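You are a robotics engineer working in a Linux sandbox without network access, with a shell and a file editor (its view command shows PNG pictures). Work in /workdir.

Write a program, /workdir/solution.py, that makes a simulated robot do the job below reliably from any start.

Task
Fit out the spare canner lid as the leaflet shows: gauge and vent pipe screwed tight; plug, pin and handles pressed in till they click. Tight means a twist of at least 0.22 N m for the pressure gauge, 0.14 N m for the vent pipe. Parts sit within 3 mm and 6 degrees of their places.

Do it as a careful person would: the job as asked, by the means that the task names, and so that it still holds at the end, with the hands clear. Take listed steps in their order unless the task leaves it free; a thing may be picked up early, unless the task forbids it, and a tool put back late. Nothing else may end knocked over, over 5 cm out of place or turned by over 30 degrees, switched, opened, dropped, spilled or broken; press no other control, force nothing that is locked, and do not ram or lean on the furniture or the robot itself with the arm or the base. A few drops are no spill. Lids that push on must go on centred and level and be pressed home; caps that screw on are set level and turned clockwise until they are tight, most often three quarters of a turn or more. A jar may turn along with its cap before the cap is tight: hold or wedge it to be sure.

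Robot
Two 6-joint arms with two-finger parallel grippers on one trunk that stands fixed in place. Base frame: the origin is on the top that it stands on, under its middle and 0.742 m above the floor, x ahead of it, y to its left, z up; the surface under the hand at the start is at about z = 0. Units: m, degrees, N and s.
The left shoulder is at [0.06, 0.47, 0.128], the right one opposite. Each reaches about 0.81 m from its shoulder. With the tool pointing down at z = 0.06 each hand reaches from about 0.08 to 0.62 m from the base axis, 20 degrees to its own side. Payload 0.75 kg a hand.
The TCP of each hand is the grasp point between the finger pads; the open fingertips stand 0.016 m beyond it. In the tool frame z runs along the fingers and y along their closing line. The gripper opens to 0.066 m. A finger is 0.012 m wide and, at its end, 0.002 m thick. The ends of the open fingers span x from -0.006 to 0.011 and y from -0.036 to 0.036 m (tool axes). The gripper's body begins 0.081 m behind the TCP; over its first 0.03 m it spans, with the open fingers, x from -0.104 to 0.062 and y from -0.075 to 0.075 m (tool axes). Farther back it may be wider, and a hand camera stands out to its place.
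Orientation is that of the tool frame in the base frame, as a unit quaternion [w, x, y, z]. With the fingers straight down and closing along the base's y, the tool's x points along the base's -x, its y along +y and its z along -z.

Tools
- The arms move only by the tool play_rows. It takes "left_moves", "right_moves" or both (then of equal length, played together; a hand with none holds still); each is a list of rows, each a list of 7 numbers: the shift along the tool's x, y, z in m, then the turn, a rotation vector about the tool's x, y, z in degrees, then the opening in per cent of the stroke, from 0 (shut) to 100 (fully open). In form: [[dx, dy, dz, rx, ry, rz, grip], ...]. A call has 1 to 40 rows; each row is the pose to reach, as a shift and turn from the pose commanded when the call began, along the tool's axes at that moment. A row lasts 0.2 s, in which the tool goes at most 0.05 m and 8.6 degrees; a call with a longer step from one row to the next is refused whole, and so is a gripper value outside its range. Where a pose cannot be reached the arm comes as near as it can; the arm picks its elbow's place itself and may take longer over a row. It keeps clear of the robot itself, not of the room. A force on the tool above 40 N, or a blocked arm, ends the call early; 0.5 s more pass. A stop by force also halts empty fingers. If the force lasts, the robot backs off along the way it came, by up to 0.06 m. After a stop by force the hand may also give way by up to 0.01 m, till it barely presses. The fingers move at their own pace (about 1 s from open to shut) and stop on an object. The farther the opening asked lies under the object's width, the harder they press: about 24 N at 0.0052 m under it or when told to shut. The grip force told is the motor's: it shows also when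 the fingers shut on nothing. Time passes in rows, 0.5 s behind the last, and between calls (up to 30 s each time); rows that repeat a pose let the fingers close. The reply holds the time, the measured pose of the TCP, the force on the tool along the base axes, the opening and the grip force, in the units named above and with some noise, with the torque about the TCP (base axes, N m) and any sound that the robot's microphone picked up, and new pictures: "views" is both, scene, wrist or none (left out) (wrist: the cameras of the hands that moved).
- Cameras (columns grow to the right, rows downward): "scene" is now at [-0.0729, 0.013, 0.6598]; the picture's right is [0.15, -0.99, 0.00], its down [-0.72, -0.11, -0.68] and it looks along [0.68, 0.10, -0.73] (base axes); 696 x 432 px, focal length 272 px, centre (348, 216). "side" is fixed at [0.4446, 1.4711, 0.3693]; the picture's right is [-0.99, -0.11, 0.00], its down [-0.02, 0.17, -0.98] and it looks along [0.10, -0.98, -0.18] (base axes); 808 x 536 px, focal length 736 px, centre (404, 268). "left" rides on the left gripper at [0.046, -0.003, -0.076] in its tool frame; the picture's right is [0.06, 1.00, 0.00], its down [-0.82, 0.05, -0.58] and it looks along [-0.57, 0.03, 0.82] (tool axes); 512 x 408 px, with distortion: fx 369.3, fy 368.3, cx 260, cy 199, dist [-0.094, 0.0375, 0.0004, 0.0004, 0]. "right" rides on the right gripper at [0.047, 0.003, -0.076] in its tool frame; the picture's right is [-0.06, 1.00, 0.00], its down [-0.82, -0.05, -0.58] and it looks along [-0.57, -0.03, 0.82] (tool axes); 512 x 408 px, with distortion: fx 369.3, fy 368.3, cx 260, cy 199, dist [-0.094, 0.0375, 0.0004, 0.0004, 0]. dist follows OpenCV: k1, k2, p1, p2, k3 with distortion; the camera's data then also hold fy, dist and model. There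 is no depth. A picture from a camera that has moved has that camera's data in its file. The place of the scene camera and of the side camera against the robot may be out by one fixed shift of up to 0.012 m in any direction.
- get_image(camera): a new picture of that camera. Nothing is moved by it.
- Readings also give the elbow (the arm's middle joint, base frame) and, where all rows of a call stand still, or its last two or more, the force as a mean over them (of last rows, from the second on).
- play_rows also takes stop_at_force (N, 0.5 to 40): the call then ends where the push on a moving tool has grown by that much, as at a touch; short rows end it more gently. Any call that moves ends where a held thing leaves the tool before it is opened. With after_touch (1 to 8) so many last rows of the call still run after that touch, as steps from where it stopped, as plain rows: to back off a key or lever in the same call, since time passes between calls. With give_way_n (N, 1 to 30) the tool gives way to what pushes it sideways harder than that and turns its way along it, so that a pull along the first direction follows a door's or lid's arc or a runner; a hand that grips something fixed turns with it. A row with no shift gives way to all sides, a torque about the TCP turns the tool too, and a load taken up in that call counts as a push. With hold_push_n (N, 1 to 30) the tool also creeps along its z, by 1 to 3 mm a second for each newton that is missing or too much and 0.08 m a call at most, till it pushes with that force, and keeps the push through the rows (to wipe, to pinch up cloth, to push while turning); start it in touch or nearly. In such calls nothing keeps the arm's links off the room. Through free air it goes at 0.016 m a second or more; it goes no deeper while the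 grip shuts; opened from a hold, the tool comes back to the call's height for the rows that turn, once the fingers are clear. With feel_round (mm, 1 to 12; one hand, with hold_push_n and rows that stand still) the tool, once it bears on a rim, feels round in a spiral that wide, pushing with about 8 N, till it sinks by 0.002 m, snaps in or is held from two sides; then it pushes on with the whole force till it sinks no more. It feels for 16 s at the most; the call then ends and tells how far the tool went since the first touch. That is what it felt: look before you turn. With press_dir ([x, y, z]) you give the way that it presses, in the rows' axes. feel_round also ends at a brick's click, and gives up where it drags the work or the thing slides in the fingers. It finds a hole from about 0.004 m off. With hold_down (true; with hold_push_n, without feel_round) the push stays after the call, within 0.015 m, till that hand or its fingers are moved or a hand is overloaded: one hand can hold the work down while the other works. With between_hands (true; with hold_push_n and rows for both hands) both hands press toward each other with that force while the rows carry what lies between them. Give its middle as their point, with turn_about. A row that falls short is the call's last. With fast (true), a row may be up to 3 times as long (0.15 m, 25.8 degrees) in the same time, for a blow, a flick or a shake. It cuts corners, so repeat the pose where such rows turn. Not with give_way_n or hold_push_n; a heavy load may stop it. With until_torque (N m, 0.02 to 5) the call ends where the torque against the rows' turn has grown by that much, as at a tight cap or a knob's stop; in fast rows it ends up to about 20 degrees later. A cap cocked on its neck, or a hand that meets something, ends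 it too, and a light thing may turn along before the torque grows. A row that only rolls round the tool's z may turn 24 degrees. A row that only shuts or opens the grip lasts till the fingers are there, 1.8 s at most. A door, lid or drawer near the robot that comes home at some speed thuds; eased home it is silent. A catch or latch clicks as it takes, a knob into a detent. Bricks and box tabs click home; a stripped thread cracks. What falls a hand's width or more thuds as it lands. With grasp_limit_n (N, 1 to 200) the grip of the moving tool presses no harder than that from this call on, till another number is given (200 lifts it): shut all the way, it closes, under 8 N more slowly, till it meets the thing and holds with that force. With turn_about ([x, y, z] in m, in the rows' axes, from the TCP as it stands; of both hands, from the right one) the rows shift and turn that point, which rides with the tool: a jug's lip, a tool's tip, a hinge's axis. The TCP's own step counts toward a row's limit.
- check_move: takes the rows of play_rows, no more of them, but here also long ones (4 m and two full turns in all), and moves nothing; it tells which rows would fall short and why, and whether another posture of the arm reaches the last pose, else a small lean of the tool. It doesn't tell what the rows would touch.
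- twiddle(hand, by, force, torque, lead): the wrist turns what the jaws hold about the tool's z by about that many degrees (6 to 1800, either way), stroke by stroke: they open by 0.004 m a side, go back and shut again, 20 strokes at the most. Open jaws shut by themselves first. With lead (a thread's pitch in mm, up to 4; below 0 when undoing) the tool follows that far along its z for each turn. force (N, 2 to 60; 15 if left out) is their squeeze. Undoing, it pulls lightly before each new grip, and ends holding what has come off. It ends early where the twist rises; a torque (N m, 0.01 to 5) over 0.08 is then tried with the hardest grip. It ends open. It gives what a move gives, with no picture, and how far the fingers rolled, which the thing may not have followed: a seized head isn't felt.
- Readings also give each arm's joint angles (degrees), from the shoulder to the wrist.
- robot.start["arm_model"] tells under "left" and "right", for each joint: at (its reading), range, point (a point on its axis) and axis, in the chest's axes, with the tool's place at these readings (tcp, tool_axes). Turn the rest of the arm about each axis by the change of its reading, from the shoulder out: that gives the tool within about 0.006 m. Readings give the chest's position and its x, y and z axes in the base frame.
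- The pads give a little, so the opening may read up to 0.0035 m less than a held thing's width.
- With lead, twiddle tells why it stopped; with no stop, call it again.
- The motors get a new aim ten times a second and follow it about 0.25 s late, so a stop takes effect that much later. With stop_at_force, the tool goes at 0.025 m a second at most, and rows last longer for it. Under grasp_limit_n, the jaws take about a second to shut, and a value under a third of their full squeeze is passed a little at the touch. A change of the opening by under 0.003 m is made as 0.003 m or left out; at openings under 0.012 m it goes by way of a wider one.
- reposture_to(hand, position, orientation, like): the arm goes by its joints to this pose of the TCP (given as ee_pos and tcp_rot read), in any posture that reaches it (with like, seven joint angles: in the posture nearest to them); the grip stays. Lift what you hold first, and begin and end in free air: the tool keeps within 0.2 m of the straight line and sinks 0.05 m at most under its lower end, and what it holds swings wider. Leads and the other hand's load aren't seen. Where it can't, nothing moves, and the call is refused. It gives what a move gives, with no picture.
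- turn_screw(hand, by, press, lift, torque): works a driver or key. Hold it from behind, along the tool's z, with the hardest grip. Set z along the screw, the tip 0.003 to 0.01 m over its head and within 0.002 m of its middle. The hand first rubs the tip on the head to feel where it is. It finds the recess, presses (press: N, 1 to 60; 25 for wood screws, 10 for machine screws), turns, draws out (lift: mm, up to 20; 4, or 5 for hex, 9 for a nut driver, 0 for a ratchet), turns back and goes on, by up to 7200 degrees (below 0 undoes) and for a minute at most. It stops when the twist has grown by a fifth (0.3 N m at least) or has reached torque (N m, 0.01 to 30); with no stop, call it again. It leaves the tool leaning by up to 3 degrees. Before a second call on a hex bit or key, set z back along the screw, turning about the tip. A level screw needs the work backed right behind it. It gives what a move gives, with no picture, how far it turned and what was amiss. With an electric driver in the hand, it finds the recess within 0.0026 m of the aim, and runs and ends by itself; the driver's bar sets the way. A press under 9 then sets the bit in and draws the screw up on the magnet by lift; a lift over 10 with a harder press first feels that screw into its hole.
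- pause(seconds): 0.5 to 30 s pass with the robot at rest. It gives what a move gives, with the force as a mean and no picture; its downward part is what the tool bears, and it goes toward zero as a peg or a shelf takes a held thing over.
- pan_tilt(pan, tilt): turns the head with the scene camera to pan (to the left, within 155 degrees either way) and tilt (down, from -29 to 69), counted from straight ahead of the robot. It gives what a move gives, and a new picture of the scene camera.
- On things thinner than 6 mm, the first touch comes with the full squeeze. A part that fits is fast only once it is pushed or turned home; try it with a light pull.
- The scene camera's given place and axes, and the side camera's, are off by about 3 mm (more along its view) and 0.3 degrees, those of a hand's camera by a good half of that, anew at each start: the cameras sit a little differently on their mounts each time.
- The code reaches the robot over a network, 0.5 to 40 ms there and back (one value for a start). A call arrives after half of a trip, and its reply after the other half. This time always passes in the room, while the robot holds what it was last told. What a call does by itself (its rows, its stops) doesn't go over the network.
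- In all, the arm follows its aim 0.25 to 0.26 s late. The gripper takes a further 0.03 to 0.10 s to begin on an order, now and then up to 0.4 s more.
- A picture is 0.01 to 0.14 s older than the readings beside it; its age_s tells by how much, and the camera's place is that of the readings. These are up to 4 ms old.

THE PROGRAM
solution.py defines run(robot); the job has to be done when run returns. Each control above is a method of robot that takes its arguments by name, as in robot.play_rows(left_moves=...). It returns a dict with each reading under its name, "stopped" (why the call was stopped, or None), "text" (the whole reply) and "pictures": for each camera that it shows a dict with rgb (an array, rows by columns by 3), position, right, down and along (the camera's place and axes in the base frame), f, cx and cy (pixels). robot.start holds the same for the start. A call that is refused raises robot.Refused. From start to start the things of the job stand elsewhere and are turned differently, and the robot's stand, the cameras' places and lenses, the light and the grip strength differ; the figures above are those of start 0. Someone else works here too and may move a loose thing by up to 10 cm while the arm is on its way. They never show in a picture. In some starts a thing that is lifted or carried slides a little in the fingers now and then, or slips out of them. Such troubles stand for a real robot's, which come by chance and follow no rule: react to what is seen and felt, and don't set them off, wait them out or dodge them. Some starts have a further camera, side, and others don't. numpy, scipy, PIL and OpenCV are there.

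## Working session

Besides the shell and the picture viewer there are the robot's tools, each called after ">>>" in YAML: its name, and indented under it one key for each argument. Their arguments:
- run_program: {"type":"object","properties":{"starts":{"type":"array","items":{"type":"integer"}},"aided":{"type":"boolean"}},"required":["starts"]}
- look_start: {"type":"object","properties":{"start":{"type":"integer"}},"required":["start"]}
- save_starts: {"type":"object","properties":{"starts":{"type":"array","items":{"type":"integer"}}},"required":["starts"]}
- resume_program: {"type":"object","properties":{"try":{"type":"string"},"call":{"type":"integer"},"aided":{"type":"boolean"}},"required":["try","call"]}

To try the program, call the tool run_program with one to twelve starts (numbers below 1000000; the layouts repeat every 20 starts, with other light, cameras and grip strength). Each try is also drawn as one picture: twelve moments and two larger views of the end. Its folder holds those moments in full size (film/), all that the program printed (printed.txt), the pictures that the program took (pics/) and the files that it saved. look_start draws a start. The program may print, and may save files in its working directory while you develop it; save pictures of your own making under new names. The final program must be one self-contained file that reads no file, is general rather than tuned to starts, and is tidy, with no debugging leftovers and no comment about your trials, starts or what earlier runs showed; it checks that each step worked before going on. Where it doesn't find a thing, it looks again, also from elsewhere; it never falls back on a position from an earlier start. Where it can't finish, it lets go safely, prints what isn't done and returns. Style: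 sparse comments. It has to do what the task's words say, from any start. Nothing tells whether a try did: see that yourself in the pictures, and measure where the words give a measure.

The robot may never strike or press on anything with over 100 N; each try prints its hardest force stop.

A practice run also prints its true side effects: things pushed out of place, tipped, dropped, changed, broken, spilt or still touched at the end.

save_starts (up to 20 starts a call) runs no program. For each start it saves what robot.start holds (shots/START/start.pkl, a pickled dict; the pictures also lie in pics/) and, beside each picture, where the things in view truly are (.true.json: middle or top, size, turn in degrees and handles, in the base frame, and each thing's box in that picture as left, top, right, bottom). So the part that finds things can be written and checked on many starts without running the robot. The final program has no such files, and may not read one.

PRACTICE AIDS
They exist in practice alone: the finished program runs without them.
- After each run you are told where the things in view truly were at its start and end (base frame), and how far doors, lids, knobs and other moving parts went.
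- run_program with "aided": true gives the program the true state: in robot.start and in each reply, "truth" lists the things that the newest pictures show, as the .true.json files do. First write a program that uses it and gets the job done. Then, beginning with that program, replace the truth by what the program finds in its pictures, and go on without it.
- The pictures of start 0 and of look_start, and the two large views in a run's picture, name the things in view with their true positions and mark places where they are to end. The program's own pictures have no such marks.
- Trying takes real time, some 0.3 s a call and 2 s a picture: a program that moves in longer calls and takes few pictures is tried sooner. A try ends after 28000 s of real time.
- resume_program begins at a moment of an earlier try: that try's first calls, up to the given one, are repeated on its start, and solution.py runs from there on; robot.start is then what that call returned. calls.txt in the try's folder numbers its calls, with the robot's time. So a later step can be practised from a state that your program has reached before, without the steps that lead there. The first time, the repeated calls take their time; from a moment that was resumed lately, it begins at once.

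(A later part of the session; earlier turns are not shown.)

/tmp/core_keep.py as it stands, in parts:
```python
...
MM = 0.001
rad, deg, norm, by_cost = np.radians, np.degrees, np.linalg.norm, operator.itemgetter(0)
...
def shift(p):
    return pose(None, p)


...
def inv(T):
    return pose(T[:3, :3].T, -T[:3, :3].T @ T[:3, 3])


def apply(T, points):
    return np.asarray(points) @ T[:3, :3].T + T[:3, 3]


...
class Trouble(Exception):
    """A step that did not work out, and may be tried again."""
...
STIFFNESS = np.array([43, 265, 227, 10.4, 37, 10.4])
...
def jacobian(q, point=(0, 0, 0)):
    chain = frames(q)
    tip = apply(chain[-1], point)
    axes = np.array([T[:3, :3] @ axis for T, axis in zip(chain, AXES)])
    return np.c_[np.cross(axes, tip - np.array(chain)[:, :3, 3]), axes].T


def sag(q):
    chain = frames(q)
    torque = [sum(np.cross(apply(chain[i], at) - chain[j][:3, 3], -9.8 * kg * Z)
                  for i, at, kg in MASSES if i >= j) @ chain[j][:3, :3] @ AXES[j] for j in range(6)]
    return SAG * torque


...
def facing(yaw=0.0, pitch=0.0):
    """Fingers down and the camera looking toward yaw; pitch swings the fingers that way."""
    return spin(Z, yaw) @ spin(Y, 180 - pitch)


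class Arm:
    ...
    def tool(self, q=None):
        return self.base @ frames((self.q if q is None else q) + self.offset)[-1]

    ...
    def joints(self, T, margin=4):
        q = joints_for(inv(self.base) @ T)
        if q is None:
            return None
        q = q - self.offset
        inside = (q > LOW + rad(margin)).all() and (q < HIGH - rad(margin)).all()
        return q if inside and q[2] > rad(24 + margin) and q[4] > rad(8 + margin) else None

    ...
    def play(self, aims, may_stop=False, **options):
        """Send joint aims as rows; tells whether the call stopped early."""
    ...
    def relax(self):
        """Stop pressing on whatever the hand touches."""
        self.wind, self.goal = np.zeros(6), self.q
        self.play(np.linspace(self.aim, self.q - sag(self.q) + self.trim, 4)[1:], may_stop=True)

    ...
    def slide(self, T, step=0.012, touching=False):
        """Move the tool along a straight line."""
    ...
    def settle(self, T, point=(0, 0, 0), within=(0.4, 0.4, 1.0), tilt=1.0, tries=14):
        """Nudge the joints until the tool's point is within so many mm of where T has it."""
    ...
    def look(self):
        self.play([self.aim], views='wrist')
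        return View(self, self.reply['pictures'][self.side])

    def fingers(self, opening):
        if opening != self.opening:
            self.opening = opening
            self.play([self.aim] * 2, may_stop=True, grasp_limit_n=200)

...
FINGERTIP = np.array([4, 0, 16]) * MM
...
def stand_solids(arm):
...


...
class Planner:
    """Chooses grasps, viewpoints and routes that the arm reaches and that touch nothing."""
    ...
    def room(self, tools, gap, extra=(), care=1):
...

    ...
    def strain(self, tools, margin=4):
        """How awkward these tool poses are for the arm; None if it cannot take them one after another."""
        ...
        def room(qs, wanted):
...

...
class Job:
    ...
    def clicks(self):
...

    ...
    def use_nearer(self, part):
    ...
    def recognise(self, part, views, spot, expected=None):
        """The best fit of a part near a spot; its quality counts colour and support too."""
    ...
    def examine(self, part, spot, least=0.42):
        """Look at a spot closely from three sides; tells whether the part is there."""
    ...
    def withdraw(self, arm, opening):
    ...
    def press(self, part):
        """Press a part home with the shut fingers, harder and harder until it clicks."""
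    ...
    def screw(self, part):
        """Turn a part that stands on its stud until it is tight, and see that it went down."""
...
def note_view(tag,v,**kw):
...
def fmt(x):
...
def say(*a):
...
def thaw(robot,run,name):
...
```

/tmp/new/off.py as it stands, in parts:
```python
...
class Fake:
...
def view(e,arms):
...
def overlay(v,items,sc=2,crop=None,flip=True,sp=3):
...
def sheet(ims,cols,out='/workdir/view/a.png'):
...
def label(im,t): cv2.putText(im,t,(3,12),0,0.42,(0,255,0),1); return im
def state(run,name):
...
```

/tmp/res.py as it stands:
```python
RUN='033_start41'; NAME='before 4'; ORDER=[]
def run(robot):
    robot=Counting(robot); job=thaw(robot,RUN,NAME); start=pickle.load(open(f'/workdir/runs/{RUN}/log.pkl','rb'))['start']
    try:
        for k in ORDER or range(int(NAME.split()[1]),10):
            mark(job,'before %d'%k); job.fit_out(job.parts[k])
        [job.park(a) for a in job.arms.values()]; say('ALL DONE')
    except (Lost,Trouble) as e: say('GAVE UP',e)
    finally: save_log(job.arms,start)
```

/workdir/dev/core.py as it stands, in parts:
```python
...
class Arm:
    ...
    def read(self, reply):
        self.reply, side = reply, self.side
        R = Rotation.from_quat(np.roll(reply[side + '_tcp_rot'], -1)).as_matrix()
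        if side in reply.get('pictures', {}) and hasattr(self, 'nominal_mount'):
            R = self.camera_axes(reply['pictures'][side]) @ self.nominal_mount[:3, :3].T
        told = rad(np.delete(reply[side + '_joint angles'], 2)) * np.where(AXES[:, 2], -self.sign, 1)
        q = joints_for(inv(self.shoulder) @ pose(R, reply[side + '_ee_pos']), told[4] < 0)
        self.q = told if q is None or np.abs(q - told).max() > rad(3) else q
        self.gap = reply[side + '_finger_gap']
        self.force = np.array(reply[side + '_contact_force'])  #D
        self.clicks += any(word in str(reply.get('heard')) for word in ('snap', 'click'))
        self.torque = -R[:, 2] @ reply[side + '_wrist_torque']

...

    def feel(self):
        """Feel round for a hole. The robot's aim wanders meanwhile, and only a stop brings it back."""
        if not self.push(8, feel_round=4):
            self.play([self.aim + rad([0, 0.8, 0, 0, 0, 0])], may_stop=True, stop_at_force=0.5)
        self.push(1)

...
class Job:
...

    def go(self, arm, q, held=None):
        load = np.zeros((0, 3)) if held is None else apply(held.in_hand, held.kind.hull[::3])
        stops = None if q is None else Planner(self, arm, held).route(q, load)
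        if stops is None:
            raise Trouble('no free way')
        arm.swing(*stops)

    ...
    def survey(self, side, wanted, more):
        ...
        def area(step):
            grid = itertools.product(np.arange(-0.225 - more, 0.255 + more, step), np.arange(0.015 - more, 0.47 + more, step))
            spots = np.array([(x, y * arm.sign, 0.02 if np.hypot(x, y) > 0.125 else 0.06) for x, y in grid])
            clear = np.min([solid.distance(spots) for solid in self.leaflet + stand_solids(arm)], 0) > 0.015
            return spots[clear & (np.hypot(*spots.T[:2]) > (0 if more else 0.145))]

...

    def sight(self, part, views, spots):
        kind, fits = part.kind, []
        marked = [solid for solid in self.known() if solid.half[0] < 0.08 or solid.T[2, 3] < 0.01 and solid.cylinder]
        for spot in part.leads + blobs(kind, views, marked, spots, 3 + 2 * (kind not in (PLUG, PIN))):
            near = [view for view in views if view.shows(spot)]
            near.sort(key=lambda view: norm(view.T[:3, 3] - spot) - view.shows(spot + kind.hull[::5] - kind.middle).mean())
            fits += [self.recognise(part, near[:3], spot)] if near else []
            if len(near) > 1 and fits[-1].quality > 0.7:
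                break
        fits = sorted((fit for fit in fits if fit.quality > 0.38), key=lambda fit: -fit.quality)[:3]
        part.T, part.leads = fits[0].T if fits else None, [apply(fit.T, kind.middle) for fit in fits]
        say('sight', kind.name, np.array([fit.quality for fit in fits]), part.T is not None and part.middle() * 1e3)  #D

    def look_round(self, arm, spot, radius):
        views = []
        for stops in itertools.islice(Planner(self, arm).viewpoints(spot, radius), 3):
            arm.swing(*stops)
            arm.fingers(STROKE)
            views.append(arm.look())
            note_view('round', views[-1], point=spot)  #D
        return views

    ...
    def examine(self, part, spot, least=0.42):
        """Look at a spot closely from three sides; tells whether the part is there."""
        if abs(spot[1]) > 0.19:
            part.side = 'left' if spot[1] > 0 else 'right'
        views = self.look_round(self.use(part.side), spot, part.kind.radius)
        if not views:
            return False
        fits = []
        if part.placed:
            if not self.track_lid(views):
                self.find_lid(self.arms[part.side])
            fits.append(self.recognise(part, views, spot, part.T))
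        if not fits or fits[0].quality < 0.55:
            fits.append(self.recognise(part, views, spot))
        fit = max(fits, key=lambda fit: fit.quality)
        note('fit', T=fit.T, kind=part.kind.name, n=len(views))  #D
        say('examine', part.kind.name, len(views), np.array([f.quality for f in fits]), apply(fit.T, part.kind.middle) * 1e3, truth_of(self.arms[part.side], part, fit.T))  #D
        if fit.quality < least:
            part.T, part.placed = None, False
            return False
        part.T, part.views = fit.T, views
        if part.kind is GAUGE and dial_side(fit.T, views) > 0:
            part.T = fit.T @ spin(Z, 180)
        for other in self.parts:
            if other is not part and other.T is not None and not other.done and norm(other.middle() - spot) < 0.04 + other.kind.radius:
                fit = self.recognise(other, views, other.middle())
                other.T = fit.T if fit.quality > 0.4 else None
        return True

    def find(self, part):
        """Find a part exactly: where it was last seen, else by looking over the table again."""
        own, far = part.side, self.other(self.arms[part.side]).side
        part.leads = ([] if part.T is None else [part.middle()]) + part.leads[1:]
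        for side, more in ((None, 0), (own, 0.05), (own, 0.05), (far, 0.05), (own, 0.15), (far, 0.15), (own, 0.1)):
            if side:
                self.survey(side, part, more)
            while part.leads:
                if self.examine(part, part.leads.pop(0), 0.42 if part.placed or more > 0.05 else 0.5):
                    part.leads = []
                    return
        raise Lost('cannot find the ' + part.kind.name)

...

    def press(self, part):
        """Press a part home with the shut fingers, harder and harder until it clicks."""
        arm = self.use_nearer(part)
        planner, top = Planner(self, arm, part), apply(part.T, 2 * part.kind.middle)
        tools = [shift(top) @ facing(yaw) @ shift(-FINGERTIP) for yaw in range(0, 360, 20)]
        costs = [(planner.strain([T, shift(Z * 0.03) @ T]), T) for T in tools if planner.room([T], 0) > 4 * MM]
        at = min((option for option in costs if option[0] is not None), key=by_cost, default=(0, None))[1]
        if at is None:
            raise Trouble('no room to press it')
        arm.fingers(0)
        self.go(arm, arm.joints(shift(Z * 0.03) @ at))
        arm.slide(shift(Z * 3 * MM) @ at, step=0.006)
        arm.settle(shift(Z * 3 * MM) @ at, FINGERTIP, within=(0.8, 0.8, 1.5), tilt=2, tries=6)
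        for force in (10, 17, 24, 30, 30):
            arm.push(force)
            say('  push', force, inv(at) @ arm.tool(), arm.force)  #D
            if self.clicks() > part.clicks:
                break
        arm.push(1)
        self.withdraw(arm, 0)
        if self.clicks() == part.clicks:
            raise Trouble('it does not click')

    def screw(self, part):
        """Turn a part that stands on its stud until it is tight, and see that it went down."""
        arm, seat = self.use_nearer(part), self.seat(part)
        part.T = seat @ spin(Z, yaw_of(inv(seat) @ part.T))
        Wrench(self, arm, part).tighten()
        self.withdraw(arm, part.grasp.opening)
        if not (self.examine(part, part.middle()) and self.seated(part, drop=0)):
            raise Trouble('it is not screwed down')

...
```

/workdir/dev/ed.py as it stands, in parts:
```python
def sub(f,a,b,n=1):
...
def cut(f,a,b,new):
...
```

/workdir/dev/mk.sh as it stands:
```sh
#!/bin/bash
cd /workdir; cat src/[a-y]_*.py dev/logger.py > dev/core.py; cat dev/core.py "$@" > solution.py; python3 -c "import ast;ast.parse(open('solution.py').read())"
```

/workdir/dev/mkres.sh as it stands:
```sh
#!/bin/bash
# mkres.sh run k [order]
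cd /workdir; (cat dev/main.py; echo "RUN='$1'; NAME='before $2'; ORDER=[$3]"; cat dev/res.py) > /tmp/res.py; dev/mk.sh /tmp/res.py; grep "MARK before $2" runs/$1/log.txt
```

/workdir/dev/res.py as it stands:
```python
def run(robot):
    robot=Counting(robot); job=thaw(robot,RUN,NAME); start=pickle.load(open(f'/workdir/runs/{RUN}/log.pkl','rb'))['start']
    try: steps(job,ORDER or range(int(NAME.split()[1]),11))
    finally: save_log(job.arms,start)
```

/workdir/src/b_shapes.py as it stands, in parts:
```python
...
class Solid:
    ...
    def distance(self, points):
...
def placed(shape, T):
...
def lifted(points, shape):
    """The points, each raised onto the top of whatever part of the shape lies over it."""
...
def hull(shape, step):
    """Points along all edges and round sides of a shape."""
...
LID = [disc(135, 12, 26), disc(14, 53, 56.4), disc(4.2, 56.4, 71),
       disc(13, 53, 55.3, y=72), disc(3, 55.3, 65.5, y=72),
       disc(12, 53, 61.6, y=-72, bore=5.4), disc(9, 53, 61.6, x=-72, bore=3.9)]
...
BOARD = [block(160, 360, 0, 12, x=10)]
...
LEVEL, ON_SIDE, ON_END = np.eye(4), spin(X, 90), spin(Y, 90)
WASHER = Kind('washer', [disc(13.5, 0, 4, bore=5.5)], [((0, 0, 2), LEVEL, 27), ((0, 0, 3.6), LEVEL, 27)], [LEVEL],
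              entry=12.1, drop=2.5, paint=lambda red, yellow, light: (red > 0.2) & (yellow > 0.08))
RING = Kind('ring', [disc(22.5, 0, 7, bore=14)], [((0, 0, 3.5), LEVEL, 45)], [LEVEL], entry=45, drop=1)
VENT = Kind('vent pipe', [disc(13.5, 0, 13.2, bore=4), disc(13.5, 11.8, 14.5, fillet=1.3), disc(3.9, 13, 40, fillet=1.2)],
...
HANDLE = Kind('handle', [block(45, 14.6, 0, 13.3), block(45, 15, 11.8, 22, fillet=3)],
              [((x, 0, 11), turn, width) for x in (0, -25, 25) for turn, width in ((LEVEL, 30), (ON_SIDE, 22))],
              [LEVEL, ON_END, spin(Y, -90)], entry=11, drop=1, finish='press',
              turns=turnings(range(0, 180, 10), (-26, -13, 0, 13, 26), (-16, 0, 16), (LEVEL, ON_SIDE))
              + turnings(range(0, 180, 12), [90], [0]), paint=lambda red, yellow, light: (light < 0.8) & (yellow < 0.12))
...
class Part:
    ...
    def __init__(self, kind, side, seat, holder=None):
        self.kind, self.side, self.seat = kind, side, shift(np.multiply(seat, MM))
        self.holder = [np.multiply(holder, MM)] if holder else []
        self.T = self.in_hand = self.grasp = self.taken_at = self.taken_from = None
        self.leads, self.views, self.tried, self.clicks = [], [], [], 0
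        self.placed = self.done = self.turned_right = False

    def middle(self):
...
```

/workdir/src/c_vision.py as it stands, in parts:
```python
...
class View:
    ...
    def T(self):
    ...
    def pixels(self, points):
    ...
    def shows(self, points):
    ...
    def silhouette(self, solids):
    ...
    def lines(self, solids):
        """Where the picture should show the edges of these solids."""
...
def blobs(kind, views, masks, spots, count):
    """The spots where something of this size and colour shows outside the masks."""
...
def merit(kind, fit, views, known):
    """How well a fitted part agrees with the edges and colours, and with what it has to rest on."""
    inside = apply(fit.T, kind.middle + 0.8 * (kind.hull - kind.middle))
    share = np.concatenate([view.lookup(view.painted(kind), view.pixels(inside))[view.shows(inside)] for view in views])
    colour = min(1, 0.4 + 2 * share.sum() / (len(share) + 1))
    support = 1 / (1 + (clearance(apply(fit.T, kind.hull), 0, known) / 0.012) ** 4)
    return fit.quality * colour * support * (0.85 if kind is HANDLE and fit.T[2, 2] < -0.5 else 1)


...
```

```bash
cd /workdir; PYTHONPATH=dev python3 - <<'E'
from ed import *
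sub('b','''[LEVEL], entry=45, drop=1)''','''[LEVEL],
            entry=45, drop=1, paint=lambda red, yellow, light: yellow > 0.14)''')
sub('b','self.leads, self.views, self.tried, self.clicks = [], [], [], 0','self.leads, self.duds, self.views, self.tried, self.clicks = [], [], [], [], 0')
sub('f','''            spots = np.array([(x, y * arm.sign, 0.02 if np.hypot(x, y) > 0.125 else 0.06) for x, y in grid])
''','''            spots = self.on_ground(np.array([(x, y * arm.sign, 0) for x, y in grid]))
''')
sub('f','''    def go(self, arm, q, held=None):''','''    def on_ground(self, points):
        """Where the middles of small parts would be, under these points."""
        ground = BOARD + [solid for solid in placed(LID, self.lid) if solid.half[0] > 0.025]
        return lifted(points * [1, 1, 0] + Z * 0.012, placed(ground, shift(Z * 0.008)))  + 0

    def go(self, arm, q, held=None):''')
sub('f','''lifted(points * [1, 1, 0] + Z * 0.012, placed(ground, shift(Z * 0.008)))  + 0''','''lifted(points * [1, 1, 0] + Z * 0.012, ground) + Z * 0.008''')
cut('f','''    def sight(self, part, views, spots):''','''    def look_round''','''    def suspects(self, part, views, spots):
        """Its leads, then things of its sort beside the known ones, then on top of those."""
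        known, stands = self.known(), [solid for arm in self.arms.values() for solid in stand_solids(arm)]
        small = [solid for solid in known if solid.half[0] < 0.08] + stands
        yield from part.leads
        yield from blobs(part.kind, views, [view.silhouette(small) for view in views], spots, 3 + len(part.duds) // 3)
        masks = [view.lines(known) | view.silhouette(stands + self.leaflet) for view in views]
        yield from blobs(part.kind, views, masks, spots, 5 + len(part.duds) // 3)

    def sight(self, part, views, spots):
        kind, fits, seen = part.kind, [], []
        for spot in self.suspects(part, views, spots):
            near = [view for view in views if view.shows(spot)]
            if not near or any(norm(spot - other) < 0.3 * kind.radius for other in seen):
                continue
            near.sort(key=lambda view: norm(view.T[:3, 3] - spot) - view.shows(spot + kind.hull[::5] - kind.middle).mean())
            seen.append(spot)
            fit = self.recognise(part, near[:3], spot)
            fit.quality *= 0.8 ** sum(norm(apply(fit.T, kind.middle) - dud) < 0.02 for dud in part.duds)
            say('  suspect', kind.name, spot * 1e3, len(near), fit.quality, apply(fit.T, kind.middle) * 1e3)  #D
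            fits.append(fit)
            if len(near) > 1 and fit.quality > 0.7:
                break
        fits = sorted((fit for fit in fits if fit.quality > 0.38), key=lambda fit: -fit.quality)[:3]
        part.T, part.leads = fits[0].T if fits else None, [apply(fit.T, kind.middle) for fit in fits]
        say('sight', kind.name, np.array([fit.quality for fit in fits]), part.T is not None and part.middle() * 1e3)  #D

''')
sub('f','''        if not views:
            return False
        fits = []''','''        if len(views) < 2:
            return False
        fits = []''')
sub('f','''                if self.examine(part, part.leads.pop(0), 0.42 if part.placed or more > 0.05 else 0.5):
                    part.leads = []
                    return
''','''                part.duds.append(part.leads.pop(0))
                if self.examine(part, part.duds[-1], 0.42 if part.placed or more > 0.05 else 0.5):
                    part.leads, part.duds = [], []
                    return
''')
E
dev/mk.sh dev/main.py; ls dev; cat > dev/s1.py <<'E'
from off import *
d,job=state('043_start118','before 4'); arms=job.arms; log=d['log']
groups=[];last=None
for i,e in enumerate(log):
    if e['tag']=='survey' and e['call']>757 and e['call']<1085:
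        if last!=i-1: groups.append([])
        groups[-1].append(e); last=i
for g in groups:
    job=thaw(Fake(d['start']),'043_start118','before 4'); arm=job.arms[g[0]['side']]; views=[view(e,job.arms) for e in g]; more=.05
    grid = itertools.product(np.arange(-0.225 - more, 0.255 + more, .004), np.arange(0.015 - more, 0.47 + more, .004))
    spots=job.on_ground(np.array([(x,y*arm.sign,0) for x,y in grid])); spots=spots[np.min([s.distance(spots) for s in job.leaflet+stand_solids(arm)],0)>.015]
    p=job.parts[4]; p.T=None; p.leads=[]; job.parts[8].T=None; print(g[0]['call'],arm.side,len(views)); job.sight(p,views,spots)
E
cd dev; python3 s1.py
```

```text
ba.py
c1.pkl
c1.py
c2.pkl
c3.pkl
c3.py
c4.py
c5.py
c6.py
c7.py
cm1.py
cm2.py
col.py
core.py
crop.py
d1.py
d2.py
d3.py
d4.py
d5.py
d6.py
d7.py
d8.py
d9.py
dims.py
dims2.py
ed.py
f1.py
f2.py
fg.py
g.py
h1.py
k1.py
k2.py
kin.py
lf.py
lf2.py
lf3.py
lib0.py
logger.py
lt.py
m1.py
m2.py
m3.py
main.py
may1.py
mk.sh
mkres.sh
mont.py
off.py
p1.py
p2.py
p3.py
p4.py
p5.py
p6.py
pr.py
q.py
q2.py
q3.py
q4.py
rel.py
res.py
rp.py
t1.py
t10.py
t11.py
t12.py
t13.py
t14.py
t2.py
t3.py
t4.py
t5.py
t6.py
t7.py
t8.py
t9.py
tq.py
tr.py
v1.py
v2.py
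v3.py
v4.py
v5.py
v6.py
w.py
x.py
x1.py
761 left 8
736|2|1088   suspect ring (305.00 -27.00 20.00) 1 0.67 (323.31 -5.61 21.36)
736|4|1088   suspect ring (177.00 -11.00 20.00) 2 0.00 (197.78 10.76 25.05)
736|6|1088   suspect ring (-19.00 385.00 20.00) 3 0.38 (-26.90 387.25 18.45)
736|9|1088   suspect ring (-3.00 133.00 36.07) 2 0.83 (-1.70 135.07 40.25)
736|9|1088 sight ring (0.83 0.67) (-1.70 135.07 40.25)
804 left 8
736|11|1088   suspect ring (305.00 -31.00 20.00) 1 0.68 (290.22 -14.47 26.99)
736|13|1088   suspect ring (189.00 -15.00 20.00) 2 0.00 (215.82 -0.79 6.25)
736|13|1088   suspect ring (277.00 -27.00 20.00) 1 0.71 (297.77 -16.36 24.87)
736|17|1088   suspect ring (1.00 133.00 36.07) 3 0.83 (-1.99 134.49 39.72)
736|17|1088 sight ring (0.83 0.71 0.68) (-1.99 134.49 39.72)
837 right 9
736|20|1088   suspect ring (185.00 -13.00 20.00) 2 0.45 (202.45 -2.29 21.00)
736|20|1088   suspect ring (177.00 -345.00 20.00) 1 0.53 (173.83 -328.47 15.75)
736|22|1088   suspect ring (33.00 -361.00 20.00) 2 0.41 (35.77 -354.56 32.44)
736|25|1088   suspect ring (133.00 -429.00 20.00) 2 0.24 (130.28 -411.55 26.46)
736|26|1088   suspect ring (-87.00 -369.00 20.00) 2 0.55 (-106.69 -359.67 28.74)
736|28|1088   suspect ring (133.00 -393.00 20.00) 3 0.24 (130.08 -404.42 27.83)
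736|29|1088   suspect ring (189.00 -353.00 20.00) 1 0.50 (173.74 -334.70 15.60)
736|29|1088 sight ring (0.55 0.53 0.50) (-106.69 -359.67 28.74)
880 left 16
736|32|1088   suspect ring (157.00 373.00 20.00) 2 0.74 (160.14 354.20 32.27)
736|32|1088 sight ring (0.74) (160.14 354.20 32.27)
915 left 1
736|33|1088   suspect ring (-171.00 237.00 20.00) 1 0.89 (-168.55 252.42 29.73)
736|34|1088   suspect ring (-175.00 265.00 20.00) 1 0.88 (-168.29 251.37 30.27)
736|34|1088   suspect ring (-143.00 229.00 20.00) 1 0.89 (-165.71 250.47 26.18)
736|35|1088   suspect ring (-175.00 221.00 20.00) 1 0.84 (-160.32 243.88 19.42)
736|36|1088   suspect ring (-183.00 249.00 20.00) 1 0.89 (-168.14 252.14 29.23)
736|37|1088   suspect ring (-203.00 221.00 20.00) 1 0.14 (-181.84 223.85 24.08)
736|37|1088   suspect ring (-187.00 277.00 20.00) 1 0.88 (-168.50 259.19 29.68)
736|38|1088   suspect ring (-211.00 249.00 20.00) 1 0.09 (-194.39 242.87 21.17)
736|38|1088 sight ring (0.89 0.89 0.89) (-168.14 252.14 29.23)
923 right 9
736|41|1088   suspect ring (169.00 -361.00 20.00) 3 0.41 (160.26 -343.07 34.70)
736|43|1088   suspect ring (61.00 -361.00 20.00) 3 0.37 (46.53 -355.51 31.97)
736|45|1088   suspect ring (33.00 -369.00 20.00) 4 0.50 (29.45 -367.90 21.47)
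736|48|1088   suspect ring (-75.00 -377.00 20.00) 2 0.47 (-63.86 -358.24 22.27)
736|50|1088   suspect ring (133.00 -433.00 20.00) 4 0.21 (133.39 -414.68 21.50)
736|51|1088   suspect ring (-47.00 -373.00 20.00) 2 0.47 (-62.33 -357.99 24.05)
736|53|1088   suspect ring (-259.00 -141.00 20.00) 2 0.12 (-260.60 -159.06 19.31)
736|53|1088 sight ring (0.50 0.47 0.47) (29.45 -367.90 21.47)
944 right 1
736|54|1088   suspect ring (-275.00 -65.00 20.00) 1 0.37 (-261.89 -58.06 21.32)
736|55|1088   suspect ring (-159.00 -257.00 20.00) 1 0.41 (-152.12 -239.11 21.61)
736|56|1088   suspect ring (-159.00 -229.00 20.00) 1 0.65 (-152.05 -224.79 19.15)
736|57|1088   suspect ring (-247.00 -81.00 20.00) 1 0.42 (-261.62 -63.31 27.75)
736|57|1088   suspect ring (-163.00 -249.00 20.00) 1 0.68 (-154.12 -240.82 33.93)
736|58|1088   suspect ring (-275.00 -93.00 20.00) 1 0.35 (-253.01 -72.65 43.97)
736|59|1088   suspect ring (-163.00 -277.00 20.00) 1 0.70 (-152.18 -259.18 20.91)
736|59|1088 sight ring (0.70 0.68 0.65) (-152.18 -259.18 20.91)
965 right 8
736|62|1088   suspect ring (165.00 -361.00 20.00) 2 0.39 (147.34 -365.16 20.78)
736|63|1088   suspect ring (49.00 -365.00 20.00) 2 0.36 (48.34 -358.93 18.63)
736|65|1088   suspect ring (137.00 -365.00 20.00) 2 0.50 (120.38 -363.12 14.64)
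736|68|1088   suspect ring (165.00 -369.00 20.00) 2 0.30 (146.71 -359.47 16.03)
736|69|1088   suspect ring (137.00 -377.00 20.00) 2 0.50 (134.71 -361.58 30.35)
736|71|1088   suspect ring (17.00 -365.00 20.00) 3 0.56 (21.96 -361.91 28.24)
736|72|1088   suspect ring (73.00 -369.00 20.00) 2 0.38 (67.23 -361.17 27.38)
736|72|1088 sight ring (0.56 0.50 0.50) (21.96 -361.91 28.24)
984 right 1
736|73|1088   suspect ring (-167.00 -77.00 20.00) 1 0.63 (-171.26 -84.74 26.41)
736|74|1088   suspect ring (-167.00 -49.00 20.00) 1 0.83 (-186.90 -41.73 43.38)
736|75|1088   suspect ring (-171.00 -105.00 20.00) 1 0.74 (-167.54 -111.71 24.25)
736|76|1088   suspect ring (-175.00 -249.00 20.00) 1 0.84 (-169.88 -233.74 24.99)
736|76|1088   suspect ring (-187.00 -65.00 20.00) 1 0.49 (-175.76 -80.95 32.87)
736|77|1088   suspect ring (-239.00 -77.00 20.00) 1 0.50 (-243.92 -55.50 38.13)
736|78|1088   suspect ring (-179.00 -93.00 20.00) 1 0.68 (-173.86 -82.14 29.49)
736|79|1088   suspect ring (-187.00 -221.00 20.00) 1 0.82 (-172.25 -235.11 27.60)
736|79|1088 sight ring (0.84 0.83 0.82) (-169.88 -233.74 24.99)
1005 left 9
736|81|1088   suspect ring (305.00 -15.00 20.00) 2 0.42 (323.35 -13.88 18.69)
736|82|1088   suspect ring (189.00 -15.00 20.00) 2 0.56 (170.09 5.08 17.11)
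736|84|1088   suspect ring (157.00 369.00 20.00) 2 0.36 (169.86 360.99 31.56)
736|88|1088   suspect ring (-7.00 129.00 38.87) 6 0.86 (-1.96 134.35 38.63)
736|88|1088 sight ring (0.86 0.56 0.42) (-1.96 134.35 38.63)
1049 left 8
736|89|1088   suspect ring (305.00 -27.00 20.00) 1 0.50 (285.63 -20.85 20.68)
736|91|1088   suspect ring (-19.00 385.00 20.00) 3 0.36 (-41.15 374.55 21.13)
736|92|1088   suspect ring (177.00 -11.00 20.00) 2 0.00 (200.41 3.88 20.90)
736|96|1088   suspect ring (-3.00 129.00 38.87) 2 0.82 (-1.68 134.98 40.05)
736|96|1088 sight ring (0.82 0.50) (-1.68 134.98 40.05)
```

```bash
cd /workdir/dev; cat > s2.py <<'E'
from off import *
d,job=state('043_start118','before 4'); log=d['log']; ims=[]
for lo,hi,spot in ((761,777,(305,-27,20)),(880,914,(157,373,20)),(915,915,(-171,237,20)),(837,856,(-87,-369,20)),(984,984,(-167,-49,20)),(965,983,(17,-365,20))):
    g=[e for e in log if e['tag']=='survey' and lo<=e['call']<=hi]; views=[view(e,job.arms) for e in g]; spot=np.array(spot)*MM; kind=RING
    near = [view for view in views if view.shows(spot)]
    near.sort(key=lambda view: norm(view.T[:3, 3] - spot) - view.shows(spot + kind.hull[::5] - kind.middle).mean())
    p=job.parts[4]; p.T=None; f=job.recognise(p,near[:3],spot); print(f.quality,f.count,fmt(f.T))
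    for v in near[:3]: ims.append(label(overlay(v,[(kind.shape,f.T)],2,(v.pixels(apply(f.T,kind.middle)),70)),'%d %.2f n%d'%(lo,f.quality,f.count)))
sheet(ims,5)
E
python3 s2.py
```

```text
0.6654968248082471 103 [323.6 -2.1 21.1 63.1 -69.0 67.0]
0.7430033499814698 152 [157.2 354.2 30.3 -85.0 -0.1 -158.5]
0.8903340713997281 82 [-171.3 252.4 27.6 78.6 -0.1 161.8]
0.5481226392004959 254 [-106.7 -356.2 28.6 67.1 -67.0 70.8]
0.8344777323599434 94 [-189.5 -41.8 41.0 -72.3 -0.6 -164.0]
0.5646270684111995 377 [22.0 -358.4 27.8 64.3 -64.2 72.5]
```

View /workdir/view/a.png

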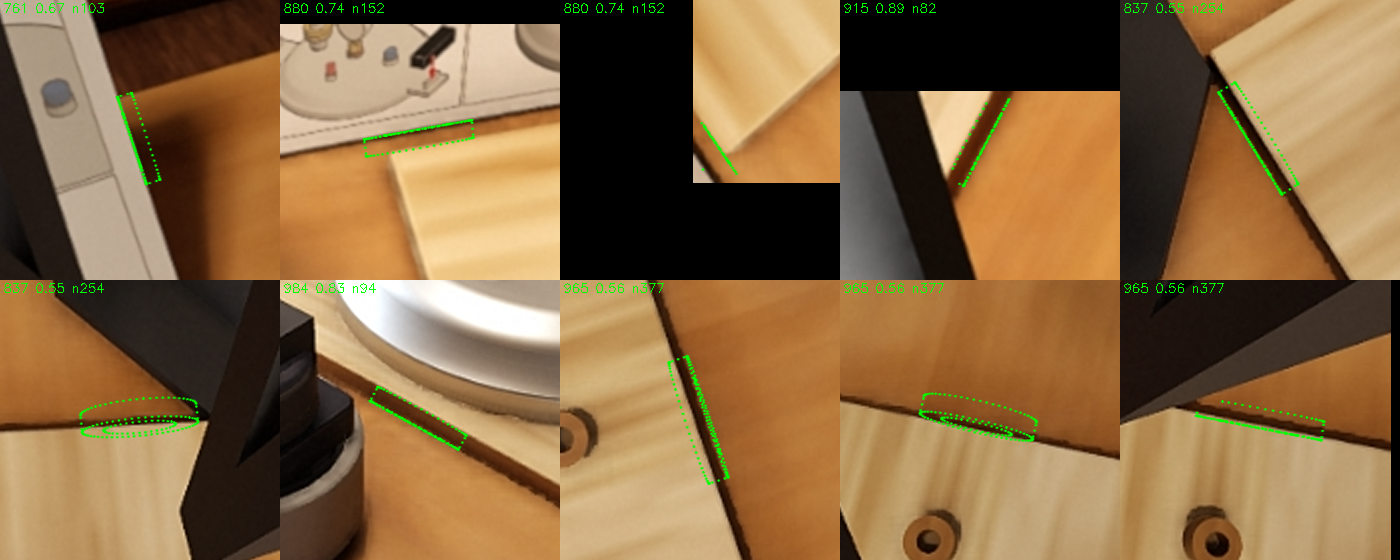

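```bash
cd /workdir; PYTHONPATH=dev python3 - <<'E'
from ed import *
sub('c','''    return fit.quality * colour * support * (0.85 if kind is HANDLE and fit.T[2, 2] < -0.5 else 1)
''','''    on_edge, on_back = kind in (WASHER, RING) and abs(fit.T[2, 2]) < 0.4, kind is HANDLE and fit.T[2, 2] < -0.5
    return fit.quality * colour * support * 0.7 ** on_edge * 0.85 ** on_back * 0.8 ** (len(views) == 1)
''')
E
python3 dev/pr.py 043; awk '/MARK before 7/,/MARK before 8/' runs/043_start104/log.txt | grep "push\|SOUND\|TROUBLE\|off\|examine" | cut -c1-170 | head -60
```

```text
100   17(-2.4,-1.1)! | 10(0.4,-0.1)!  | 24(-0.3,0.8)!  | 24(-0.7,-0.4)! 
103   17(-2.4,-1.9)! |                | 10(0.3,-0.8)! 24(0.8,-0.9)!| 10(-0.1,0.3)!  
104   17(-2.4,-1.0)! | 30(-7.1,-1.7)X 30(-5.5,-0.8)X 30(-4.6,-1.6)X 30(-5.9,-0.8)X 24(-2.0,-0.3)!| 24(0.4,0.3)!   | 24(0.2,0.3)!   
108   30(-0.5,0.5)!  | 24(0.4,-1.0)!  | 24(0.3,-0.0)!  | 24(-0.4,0.6)!  
109   24(-3.0,0.1)!  | 17(-1.1,0.0)!  | 17(0.2,-0.3)!  | 24(-1.4,-0.1)! 
110   24(-0.8,0.1)!  | 30(-4.8,0.8)X 24(-3.5,-0.3)!| 24(0.4,0.3)!   | 24(-3.5,0.1)!  
113   17(0.0,-0.6)!  | 24(0.1,-0.0)!  | 24(-0.7,-0.5)! | 24(-1.2,0.4)!  
115   10(0.3,0.4)!   | 10(-1.5,0.5)!  | 17(0.8,0.1)!   | 24(-2.2,-0.7)! 
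116   17(-2.0,-0.2)! |                | 10(-3.6,0.4)! 17(-3.1,0.5)!| 17(-0.2,-0.4)! 
117   24(-0.4,-0.4)! | 17(-0.4,0.4)!  | 24(-0.1,-0.3)! | 17(0.2,0.8)!   
118   24(-0.1,-0.7)! |                | 10(-1.1,0.4)! 30(-1.8,0.6)X 24(-0.2,0.3)!| 17(-1.0,0.8)!  
119   17(-1.5,-0.0)! | 24(0.1,0.8)!   | 10(-0.0,-0.5)! | 24(0.4,0.5)!   
626|1947|1265 examine pin 3 (0.86) (27.40 -282.29 20.26) true-est (0.60 0.29 -0.26) tilt 90/90.1 yaw -14.0
771|2046|1343 examine pin 3 (0.86) (-71.89 -0.51 67.79) true-est (-0.11 -0.49 0.21) tilt 0/0.9 yaw 169.0
771|2046|1343 off [-0.3 0.3 0.9 -0.8 -0.6 -104.1] 0.85
781|2055|1357   push 10 [-3.8 -1.0 -0.9 0.3 -1.4 0.1] (1.00 5.20 3.60)
782|2058|1358   push 17 [-4.8 -1.4 -0.5 0.8 -3.0 0.1] (1.20 2.90 14.10)
783|2060|1359   push 24 [-5.4 -1.7 -0.5 1.0 -3.9 0.1] (-0.50 -2.00 21.10)
784|2062|1360   push 30 [-6.7 -1.8 -0.8 1.1 -4.7 0.3] (-1.40 -2.60 30.70)
785|2065|1361   push 30 [-7.1 -1.7 -0.8 1.0 -4.9 0.3] (-1.70 -3.70 32.40)
787|2070|1364 TROUBLE pin it does not click
796|2089|1386 examine pin 3 (0.89) (-71.54 -0.44 67.80) true-est (-0.46 -0.56 0.20) tilt 0/0.9 yaw 168.0
796|2089|1386 off [0.1 -0.0 0.9 -0.4 -0.8 -52.9] 0.87
804|2099|1398   push 10 [-2.7 -0.2 -0.8 0.0 -1.1 0.1] (1.20 5.20 6.80)
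805|2102|1399   push 17 [-3.9 -0.3 -0.6 0.2 -2.4 0.1] (-0.20 1.20 15.50)
806|2104|1400   push 24 [-4.8 -0.5 -0.5 0.3 -3.2 0.1] (-1.50 -1.80 22.60)
807|2107|1401   push 30 [-5.3 -0.5 -0.6 0.5 -4.1 0.1] (-1.60 -4.20 30.30)
808|2109|1402   push 30 [-5.5 -0.8 -1.1 0.5 -4.3 0.1] (-3.30 -5.40 32.60)
810|2114|1406 TROUBLE pin it does not click
819|2134|1427 examine pin 3 (0.90) (-71.33 0.07 66.37) true-est (-0.67 -0.07 0.63) tilt 0/0.8 yaw 168.0
819|2134|1427 off [0.2 0.3 -0.5 -0.3 -0.7 -45.9] 0.79
825|2143|1438   push 10 [-2.3 -0.5 -1.0 0.2 -1.3 -0.1] (0.70 4.40 8.10)
826|2145|1439   push 17 [-2.9 -0.8 -1.4 0.3 -2.3 0.1] (-0.70 -0.10 15.50)
827|2148|1440   push 24 [-4.0 -1.4 -2.0 0.7 -3.4 0.3] (-1.80 -2.60 23.70)
828|2150|1441   push 30 [-4.5 -1.6 -2.3 0.7 -4.2 0.3] (-3.20 -4.10 30.50)
829|2153|1442   push 30 [-4.6 -1.6 -2.3 0.7 -4.2 0.3] (-2.60 -6.10 31.40)
831|2157|1445 TROUBLE pin it does not click
840|2175|1467 examine pin 3 (0.89) (-71.42 0.08 67.90) true-est (-0.58 -0.08 0.10) tilt 0/0.8 yaw 168.0
840|2175|1467 off [0.1 -0.0 1.0 -0.5 -0.7 -66.3] 0.79
846|2184|1477   push 10 [-3.0 -0.1 -0.7 -0.2 -1.3 0.2] (2.40 5.10 8.30)
847|2186|1478   push 17 [-4.0 -0.2 -0.6 0.0 -2.3 0.2] (-0.30 1.00 14.40)
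848|2189|1479   push 24 [-4.9 -0.5 -0.5 0.2 -3.2 0.4] (0.20 -2.40 23.20)
849|2191|1480   push 30 [-5.7 -0.8 -0.8 0.5 -4.1 0.5] (-1.90 -3.70 30.60)
850|2193|1482   push 30 [-5.9 -0.8 -0.8 0.4 -4.1 0.5] (-1.30 -4.20 31.00)
852|2198|1485 TROUBLE pin it does not click
861|2216|1506 examine pin 3 (0.89) (-71.20 0.21 66.28) true-est (-0.80 -0.21 0.72) tilt 0/0.8 yaw 167.0
861|2216|1506 off [0.1 -0.1 -0.6 -0.3 -0.7 -48.4] 0.78
867|2224|1517   push 10 [-2.1 0.0 -0.9 0.0 -1.3 -0.1] (1.80 5.30 7.20)
868|2226|1518   push 17 [-2.3 -0.1 -1.3 0.2 -2.2 -0.1] (0.20 -0.60 15.40)
869|2228|1519   SOUND heard snap
869|2228|1519   push 24 [-2.0 -0.3 -1.3 0.4 -2.8 -0.1] (-3.10 -4.60 23.70)
```

```bash
cd /workdir; PYTHONPATH=dev python3 - <<'E'
from ed import *
sub('d','''        self.force = np.array(reply[side + '_contact_force'])  #D
''','''        self.force = np.array(reply[side + '_contact_force'])
''')
sub('d','''    def feel(self):''','''    def bear(self, force, point):
        """Lead the soft joints by just so much that the tool's point presses straight down."""
        lead = -force * jacobian(self.goal, point)[2] / STIFFNESS
        return self.play([self.goal - sag(self.goal) + self.wind + self.trim + lead] * 3, may_stop=True)

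    def feel(self):''')
cut('f','''        for force in (10, 17, 24, 30, 30):''','''        self.withdraw(arm, 0)''','''        arm.slide(at, step=0.001)
        say('  touch', inv(at) @ arm.tool() @ shift(FINGERTIP) @ shift(-FINGERTIP), arm.force)  #D
        for force in range(4, 60, 4):
            stopped = arm.bear(force, FINGERTIP)
            say('  push', force, inv(at) @ arm.tool(), arm.force)  #D
            if stopped or self.clicks() > part.clicks or arm.force[2] > 31:
                break
        arm.relax()
''')
E
dev/mkres.sh 043_start104 7 7,6
```

```text
619|1920|1249 MARK before 7
```

```bash
cd /workdir; dev/mkres.sh 043_start104 7 7
```

```text
619|1920|1249 MARK before 7
```

>>> resume_program:
  try: "043_start104"
  call: 619
  aided: true

```text
start 104: the program ran to its end; ended at 1406 s after 187 calls; force stops 0; side effects: none; picture: runs/044_start104/film.png
truly, at the start (base frame, m): gauge washer middle [0.395, -0.315, 0.022], turned -90.0 degrees; regulator weight middle [0.432, 0.265, 0.037], turned -94.0 degrees; weight ring middle [0.32, 0.23, 0.024], turned -90.0 degrees; weight ring middle [0.32, 0.315, 0.024], turned -90.0 degrees; pressure gauge middle [0.484, -0.172, 0.019], turned -128.0 degrees; vent pipe middle [0.107, 0.123, 0.01], turned -37.0 degrees; safety plug middle [0.442, -0.314, 0.022], turned -146.0 degrees; lock pin middle [0.321, -0.286, 0.02], turned 61.0 degrees; lid handle middle [0.18, 0.281, 0.023], turned 71.0 degrees; lid handle middle [0.185, -0.336, 0.023], turned -40.0 degrees; spare canner lid middle [0.295, -0.005, 0.042], turned -90.0 degrees; canner board middle [0.305, -0.005, 0.016], turned -90.0 degrees; canner leaflet middle [0.575, 0.215, 0.133], turned -90.0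 degrees
truly, at the end (base frame, m): gauge washer middle [0.294, -0.005, 0.058], turned -53.0 degrees; regulator weight middle [0.295, 0.067, 0.098], turned -97.0 degrees; weight ring middle [0.294, 0.066, 0.081], turned -146.0 degrees; weight ring middle [0.295, 0.068, 0.088], turned -135.0 degrees; pressure gauge middle [0.295, -0.006, 0.099], turned -91.0 degrees; vent pipe middle [0.294, 0.066, 0.075], turned 140.0 degrees; safety plug middle [0.295, -0.078, 0.064], turned -110.0 degrees; lock pin middle [0.223, -0.006, 0.067], turned 176.0 degrees; lid handle middle [0.18, 0.281, 0.023], turned 71.0 degrees; lid handle middle [0.185, -0.336, 0.023], turned -40.0 degrees; canner leaflet middle [0.575, 0.215, 0.133], turned -90.0 degrees
783|1484|1358 TROUBLE pin it does not click
806|1544|1406 NOT DONE [8, 9]
```

```bash
cd /workdir; grep "push\|touch\|SOUND\|TROUBLE\|off\|examine\|STOP" runs/044_start104/log.txt | cut -c1-170
```

```text
626|1340|1265 examine pin 3 (0.86) (27.38 -282.41 20.30) true-est (0.62 0.41 -0.30) tilt 90/90.2 yaw -14.0
770|1446|1339 examine pin 3 (0.86) (-71.80 -0.49 67.90) true-est (-0.20 -0.51 0.10) tilt 0/1.1 yaw 170.0
770|1446|1339 off [-0.1 0.1 1.0 -1.0 -0.7 -107.6] 1.09
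774|1455|1347   touch [-0.7 1.6 -0.3 -0.5 -0.2 -0.4] (0.20 1.00 5.20)
775|1458|1348   push 4 [-0.9 1.7 -0.1 -0.5 -0.2 -0.4] (0.80 2.10 11.30)
776|1462|1349   push 8 [-1.0 2.8 -0.1 -0.7 -0.2 -0.5] (0.10 0.00 12.20)
777|1465|1350   push 12 [-0.8 3.9 0.3 -1.2 -0.0 -0.4] (-0.70 -2.60 15.30)
778|1468|1352   push 16 [-0.8 3.7 0.5 -1.1 -0.1 -0.4] (1.10 1.80 19.90)
779|1472|1353   push 20 [-0.9 3.8 0.4 -1.2 -0.0 -0.3] (2.30 0.90 23.70)
780|1475|1354   push 24 [-0.8 3.6 0.5 -1.6 -0.1 0.0] (0.70 -0.50 26.50)
781|1479|1355   push 28 [-0.8 3.6 0.4 -1.7 -0.2 0.0] (2.60 0.80 31.80)
783|1484|1358 TROUBLE pin it does not click
792|1506|1380 examine pin 3 (0.89) (-71.77 -0.62 67.80) true-est (-0.23 -0.38 0.20) tilt 0/1.0 yaw 177.0
792|1506|1380 off [0.0 0.1 0.9 -0.4 -0.9 -45.4] 0.95
798|1516|1391   touch [0.3 0.2 -0.6 -0.2 -0.2 0.1] (-0.30 -4.30 3.10)
799|1519|1392   push 4 [0.3 0.2 -0.5 -0.2 -0.2 0.1] (1.00 2.50 8.50)
800|1523|1393   push 8 [0.2 0.5 -0.4 -0.2 -0.1 0.2] (1.80 1.10 12.50)
801|1526|1394   push 12 [0.1 1.0 -0.2 -0.5 -0.2 0.2] (0.40 -3.10 13.70)
802|1530|1395   push 16 [0.2 0.0 0.7 -0.7 -0.1 0.5] (1.60 -1.20 17.40)
803|1533|1396   SOUND heard snap
803|1533|1396   push 20 [0.0 -0.0 0.8 -0.8 -0.1 0.7] (2.90 3.10 23.40)
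```

```bash
cd /workdir; PYTHONPATH=dev python3 - <<'E'
from ed import *
cut('f','''    def press(self, part):''','''    def screw(self, part):''','''    def press(self, part):
        """Press a part home with both fingertips side by side, harder and harder until it clicks."""
        arm, gap = self.use_nearer(part), 7 * MM
        planner, top = Planner(self, arm, part), apply(part.T, 2 * part.kind.middle)
        tools = [shift(top) @ facing(yaw) @ shift(-FINGERTIP) for yaw in range(0, 360, 20)]
        costs = [(planner.strain([T, shift(Z * 0.03) @ T]), T) for T in tools if planner.room([T], gap) > 4 * MM]
        at = min((option for option in costs if option[0] is not None), key=by_cost, default=(0, None))[1]
        if at is None:
            raise Trouble('no room to press it')
        arm.fingers(gap)
        self.go(arm, arm.joints(shift(Z * 0.03) @ at))
        arm.slide(shift(Z * 3 * MM) @ at, step=0.006)
        arm.settle(shift(Z * 3 * MM) @ at, FINGERTIP, within=(0.7, 0.7, 1.2), tries=8)
        say('  touch', inv(at) @ arm.tool(), arm.force, arm.gap * 1e3)  #D
        for force in range(4, 60, 4):
            stopped = arm.bear(force, FINGERTIP)
            say('  push', force, inv(at) @ arm.tool(), arm.force)  #D
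            if force in (4, 20): note_view('press', arm.look(), T=part.T, kind=part.kind.name)  #D
            if stopped or self.clicks() > part.clicks or arm.force[2] > 31:
                break
        arm.relax()
        self.withdraw(arm, gap)
        if self.clicks() == part.clicks:
            raise Trouble('it does not click')

''')
E
dev/mkres.sh 043_start104 7 7,8,9
```

```text
619|1920|1249 MARK before 7
```

>>> resume_program:
  try: "043_start104"
  call: 619
  aided: true

```text
start 104: the program ran to its end; ended at 1597 s after 301 calls; force stops 0; side effects: none; picture: runs/045_start104/film.png
truly, at the start (base frame, m): gauge washer middle [0.395, -0.315, 0.022], turned -90.0 degrees; regulator weight middle [0.432, 0.265, 0.037], turned -94.0 degrees; weight ring middle [0.32, 0.23, 0.024], turned -90.0 degrees; weight ring middle [0.32, 0.315, 0.024], turned -90.0 degrees; pressure gauge middle [0.484, -0.172, 0.019], turned -128.0 degrees; vent pipe middle [0.107, 0.123, 0.01], turned -37.0 degrees; safety plug middle [0.442, -0.314, 0.022], turned -146.0 degrees; lock pin middle [0.321, -0.286, 0.02], turned 61.0 degrees; lid handle middle [0.18, 0.281, 0.023], turned 71.0 degrees; lid handle middle [0.185, -0.336, 0.023], turned -40.0 degrees; spare canner lid middle [0.295, -0.005, 0.042], turned -90.0 degrees; canner board middle [0.305, -0.005, 0.016], turned -90.0 degrees; canner leaflet middle [0.575, 0.215, 0.133], turned -90.0 degrees
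truly, at the end (base frame, m): gauge washer middle [0.294, -0.005, 0.058], turned -53.0 degrees; regulator weight middle [0.294, 0.067, 0.098], turned -97.0 degrees; weight ring middle [0.294, 0.066, 0.081], turned -146.0 degrees; weight ring middle [0.295, 0.068, 0.088], turned -135.0 degrees; pressure gauge middle [0.295, -0.006, 0.099], turned -91.0 degrees; vent pipe middle [0.294, 0.066, 0.075], turned 140.0 degrees; safety plug middle [0.295, -0.078, 0.064], turned -110.0 degrees; lock pin middle [0.223, -0.006, 0.067], turned 162.0 degrees; lid handle middle [0.294, 0.154, 0.039], turned 90.0 degrees; lid handle middle [0.295, -0.166, 0.039], turned -90.0 degrees; canner leaflet middle [0.575, 0.215, 0.133], turned -90.0 degrees
920|507|1597 ALL DONE []
```

```bash
cd /workdir; grep "push\|touch\|SOUND\|TROUBLE\|off\|examine\|STOP" runs/045_start104/log.txt | cut -c1-170
```

```text
626|19|1265 examine pin 3 (0.86) (27.39 -282.41 20.16) true-est (0.61 0.41 -0.16) tilt 90/90.1 yaw -14.0
765|125|1325   STOPPED stopped in row 3 (right hand): it sank and bears again, or is held from two sides; the commanded pose is now the measured one
775|152|1349 examine pin 3 (0.88) (-71.82 -0.85 67.83) true-est (-0.18 -0.15 0.17) tilt 0/1.4 yaw 163.0
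775|152|1349 off [-0.2 -0.1 0.9 -1.3 -0.9 -108.2] 1.34
781|160|1359   touch [0.3 -0.2 -1.9 0.1 0.2 0.3] (0.50 2.90 -0.40) 6.70
782|161|1360   push 4 [-0.5 1.4 -2.1 -0.3 -0.2 0.0] (0.80 1.70 -1.20)
784|164|1362   push 8 [0.2 2.4 -0.8 -0.6 -0.0 -0.1] (1.00 0.00 -0.50)
785|167|1363   push 12 [0.4 2.6 -0.8 -0.9 -0.1 0.0] (0.60 -1.90 3.20)
786|171|1364   push 16 [0.4 2.7 -0.7 -1.0 -0.1 0.0] (1.00 -0.20 7.20)
787|174|1365   push 20 [0.2 2.7 -0.7 -1.1 -0.2 0.0] (1.70 1.40 11.00)
789|180|1367   push 24 [0.2 2.7 -0.6 -1.2 -0.2 0.2] (2.00 2.60 15.00)
790|183|1368   push 28 [0.2 2.6 -0.6 -1.6 -0.3 0.4] (2.10 0.80 17.00)
791|186|1369   SOUND heard snap
791|186|1369   push 32 [0.0 2.3 0.4 -1.7 -0.3 0.5] (3.00 2.10 21.00)
801|217|1393 examine handle 3 (0.76) (-114.82 284.97 22.51) true-est (-0.18 1.03 0.49) tilt 0/1.3 yaw 71.0
834|297|1450 examine handle 3 (0.80) (-1.30 158.68 39.63) true-est (0.30 1.32 0.37) tilt 0/1.1 yaw 90.0
834|297|1450 off [0.1 -0.3 0.5 0.9 -1.5 -179.9] 1.13
838|307|1460   touch [-0.4 -0.3 -3.2 -0.0 -0.4 0.0] (1.00 -0.80 2.90) 7.00
839|310|1461   push 4 [0.2 -0.6 -1.3 -0.2 -0.1 0.2] (0.00 -0.30 5.00)
841|317|1463   push 8 [0.3 -0.7 -1.3 -0.1 -0.0 0.2] (-1.10 1.20 9.50)
842|321|1464   push 12 [0.2 -1.0 -1.2 -0.1 -0.0 0.5] (0.50 -1.30 14.30)
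843|324|1465   push 16 [0.2 -1.1 -1.1 -0.1 -0.0 0.4] (1.90 -0.20 18.10)
844|328|1466   SOUND heard snap
844|328|1466   push 20 [-0.2 -0.7 -0.4 -0.1 -0.0 0.4] (4.50 -2.40 18.30)
856|364|1492 examine handle 3 (0.80) (-111.53 -330.46 22.30) true-est (1.53 -0.54 0.70) tilt 0/1.4 yaw -40.0
900|454|1563 examine handle 3 (0.74) (-0.21 -160.70 39.44) true-est (0.21 -0.30 0.56) tilt 0/2.1 yaw -90.0
900|454|1563 off [-0.4 -0.2 0.2 -2.0 -0.6 -0.3] 2.04
907|470|1579   touch [0.1 -0.0 -3.2 0.1 0.0 -0.0] (2.30 2.70 -1.60) 6.70
908|472|1580   push 4 [0.6 1.7 -3.4 -0.5 0.1 0.1] (0.70 1.30 -0.30)
910|475|1582   push 8 [1.5 2.2 -2.0 -0.5 0.1 0.1] (0.00 -0.40 1.60)
911|478|1583   push 12 [1.5 2.4 -1.8 -0.6 0.1 0.1] (1.20 2.70 8.20)
912|481|1584   push 16 [1.7 2.5 -1.8 -0.7 0.0 0.1] (0.40 0.10 8.30)
913|485|1585   push 20 [1.8 2.4 -1.7 -1.0 0.0 0.2] (2.00 1.20 13.00)
915|491|1587   push 24 [1.8 2.4 -1.7 -1.2 0.1 0.3] (2.20 1.00 16.50)
916|494|1588   push 28 [1.8 2.5 -1.6 -1.3 0.0 0.4] (3.00 2.20 19.40)
917|497|1589   SOUND heard snap
917|497|1589   push 32 [1.4 2.0 -0.6 -1.5 -0.1 0.6] (4.70 2.20 23.10)
```

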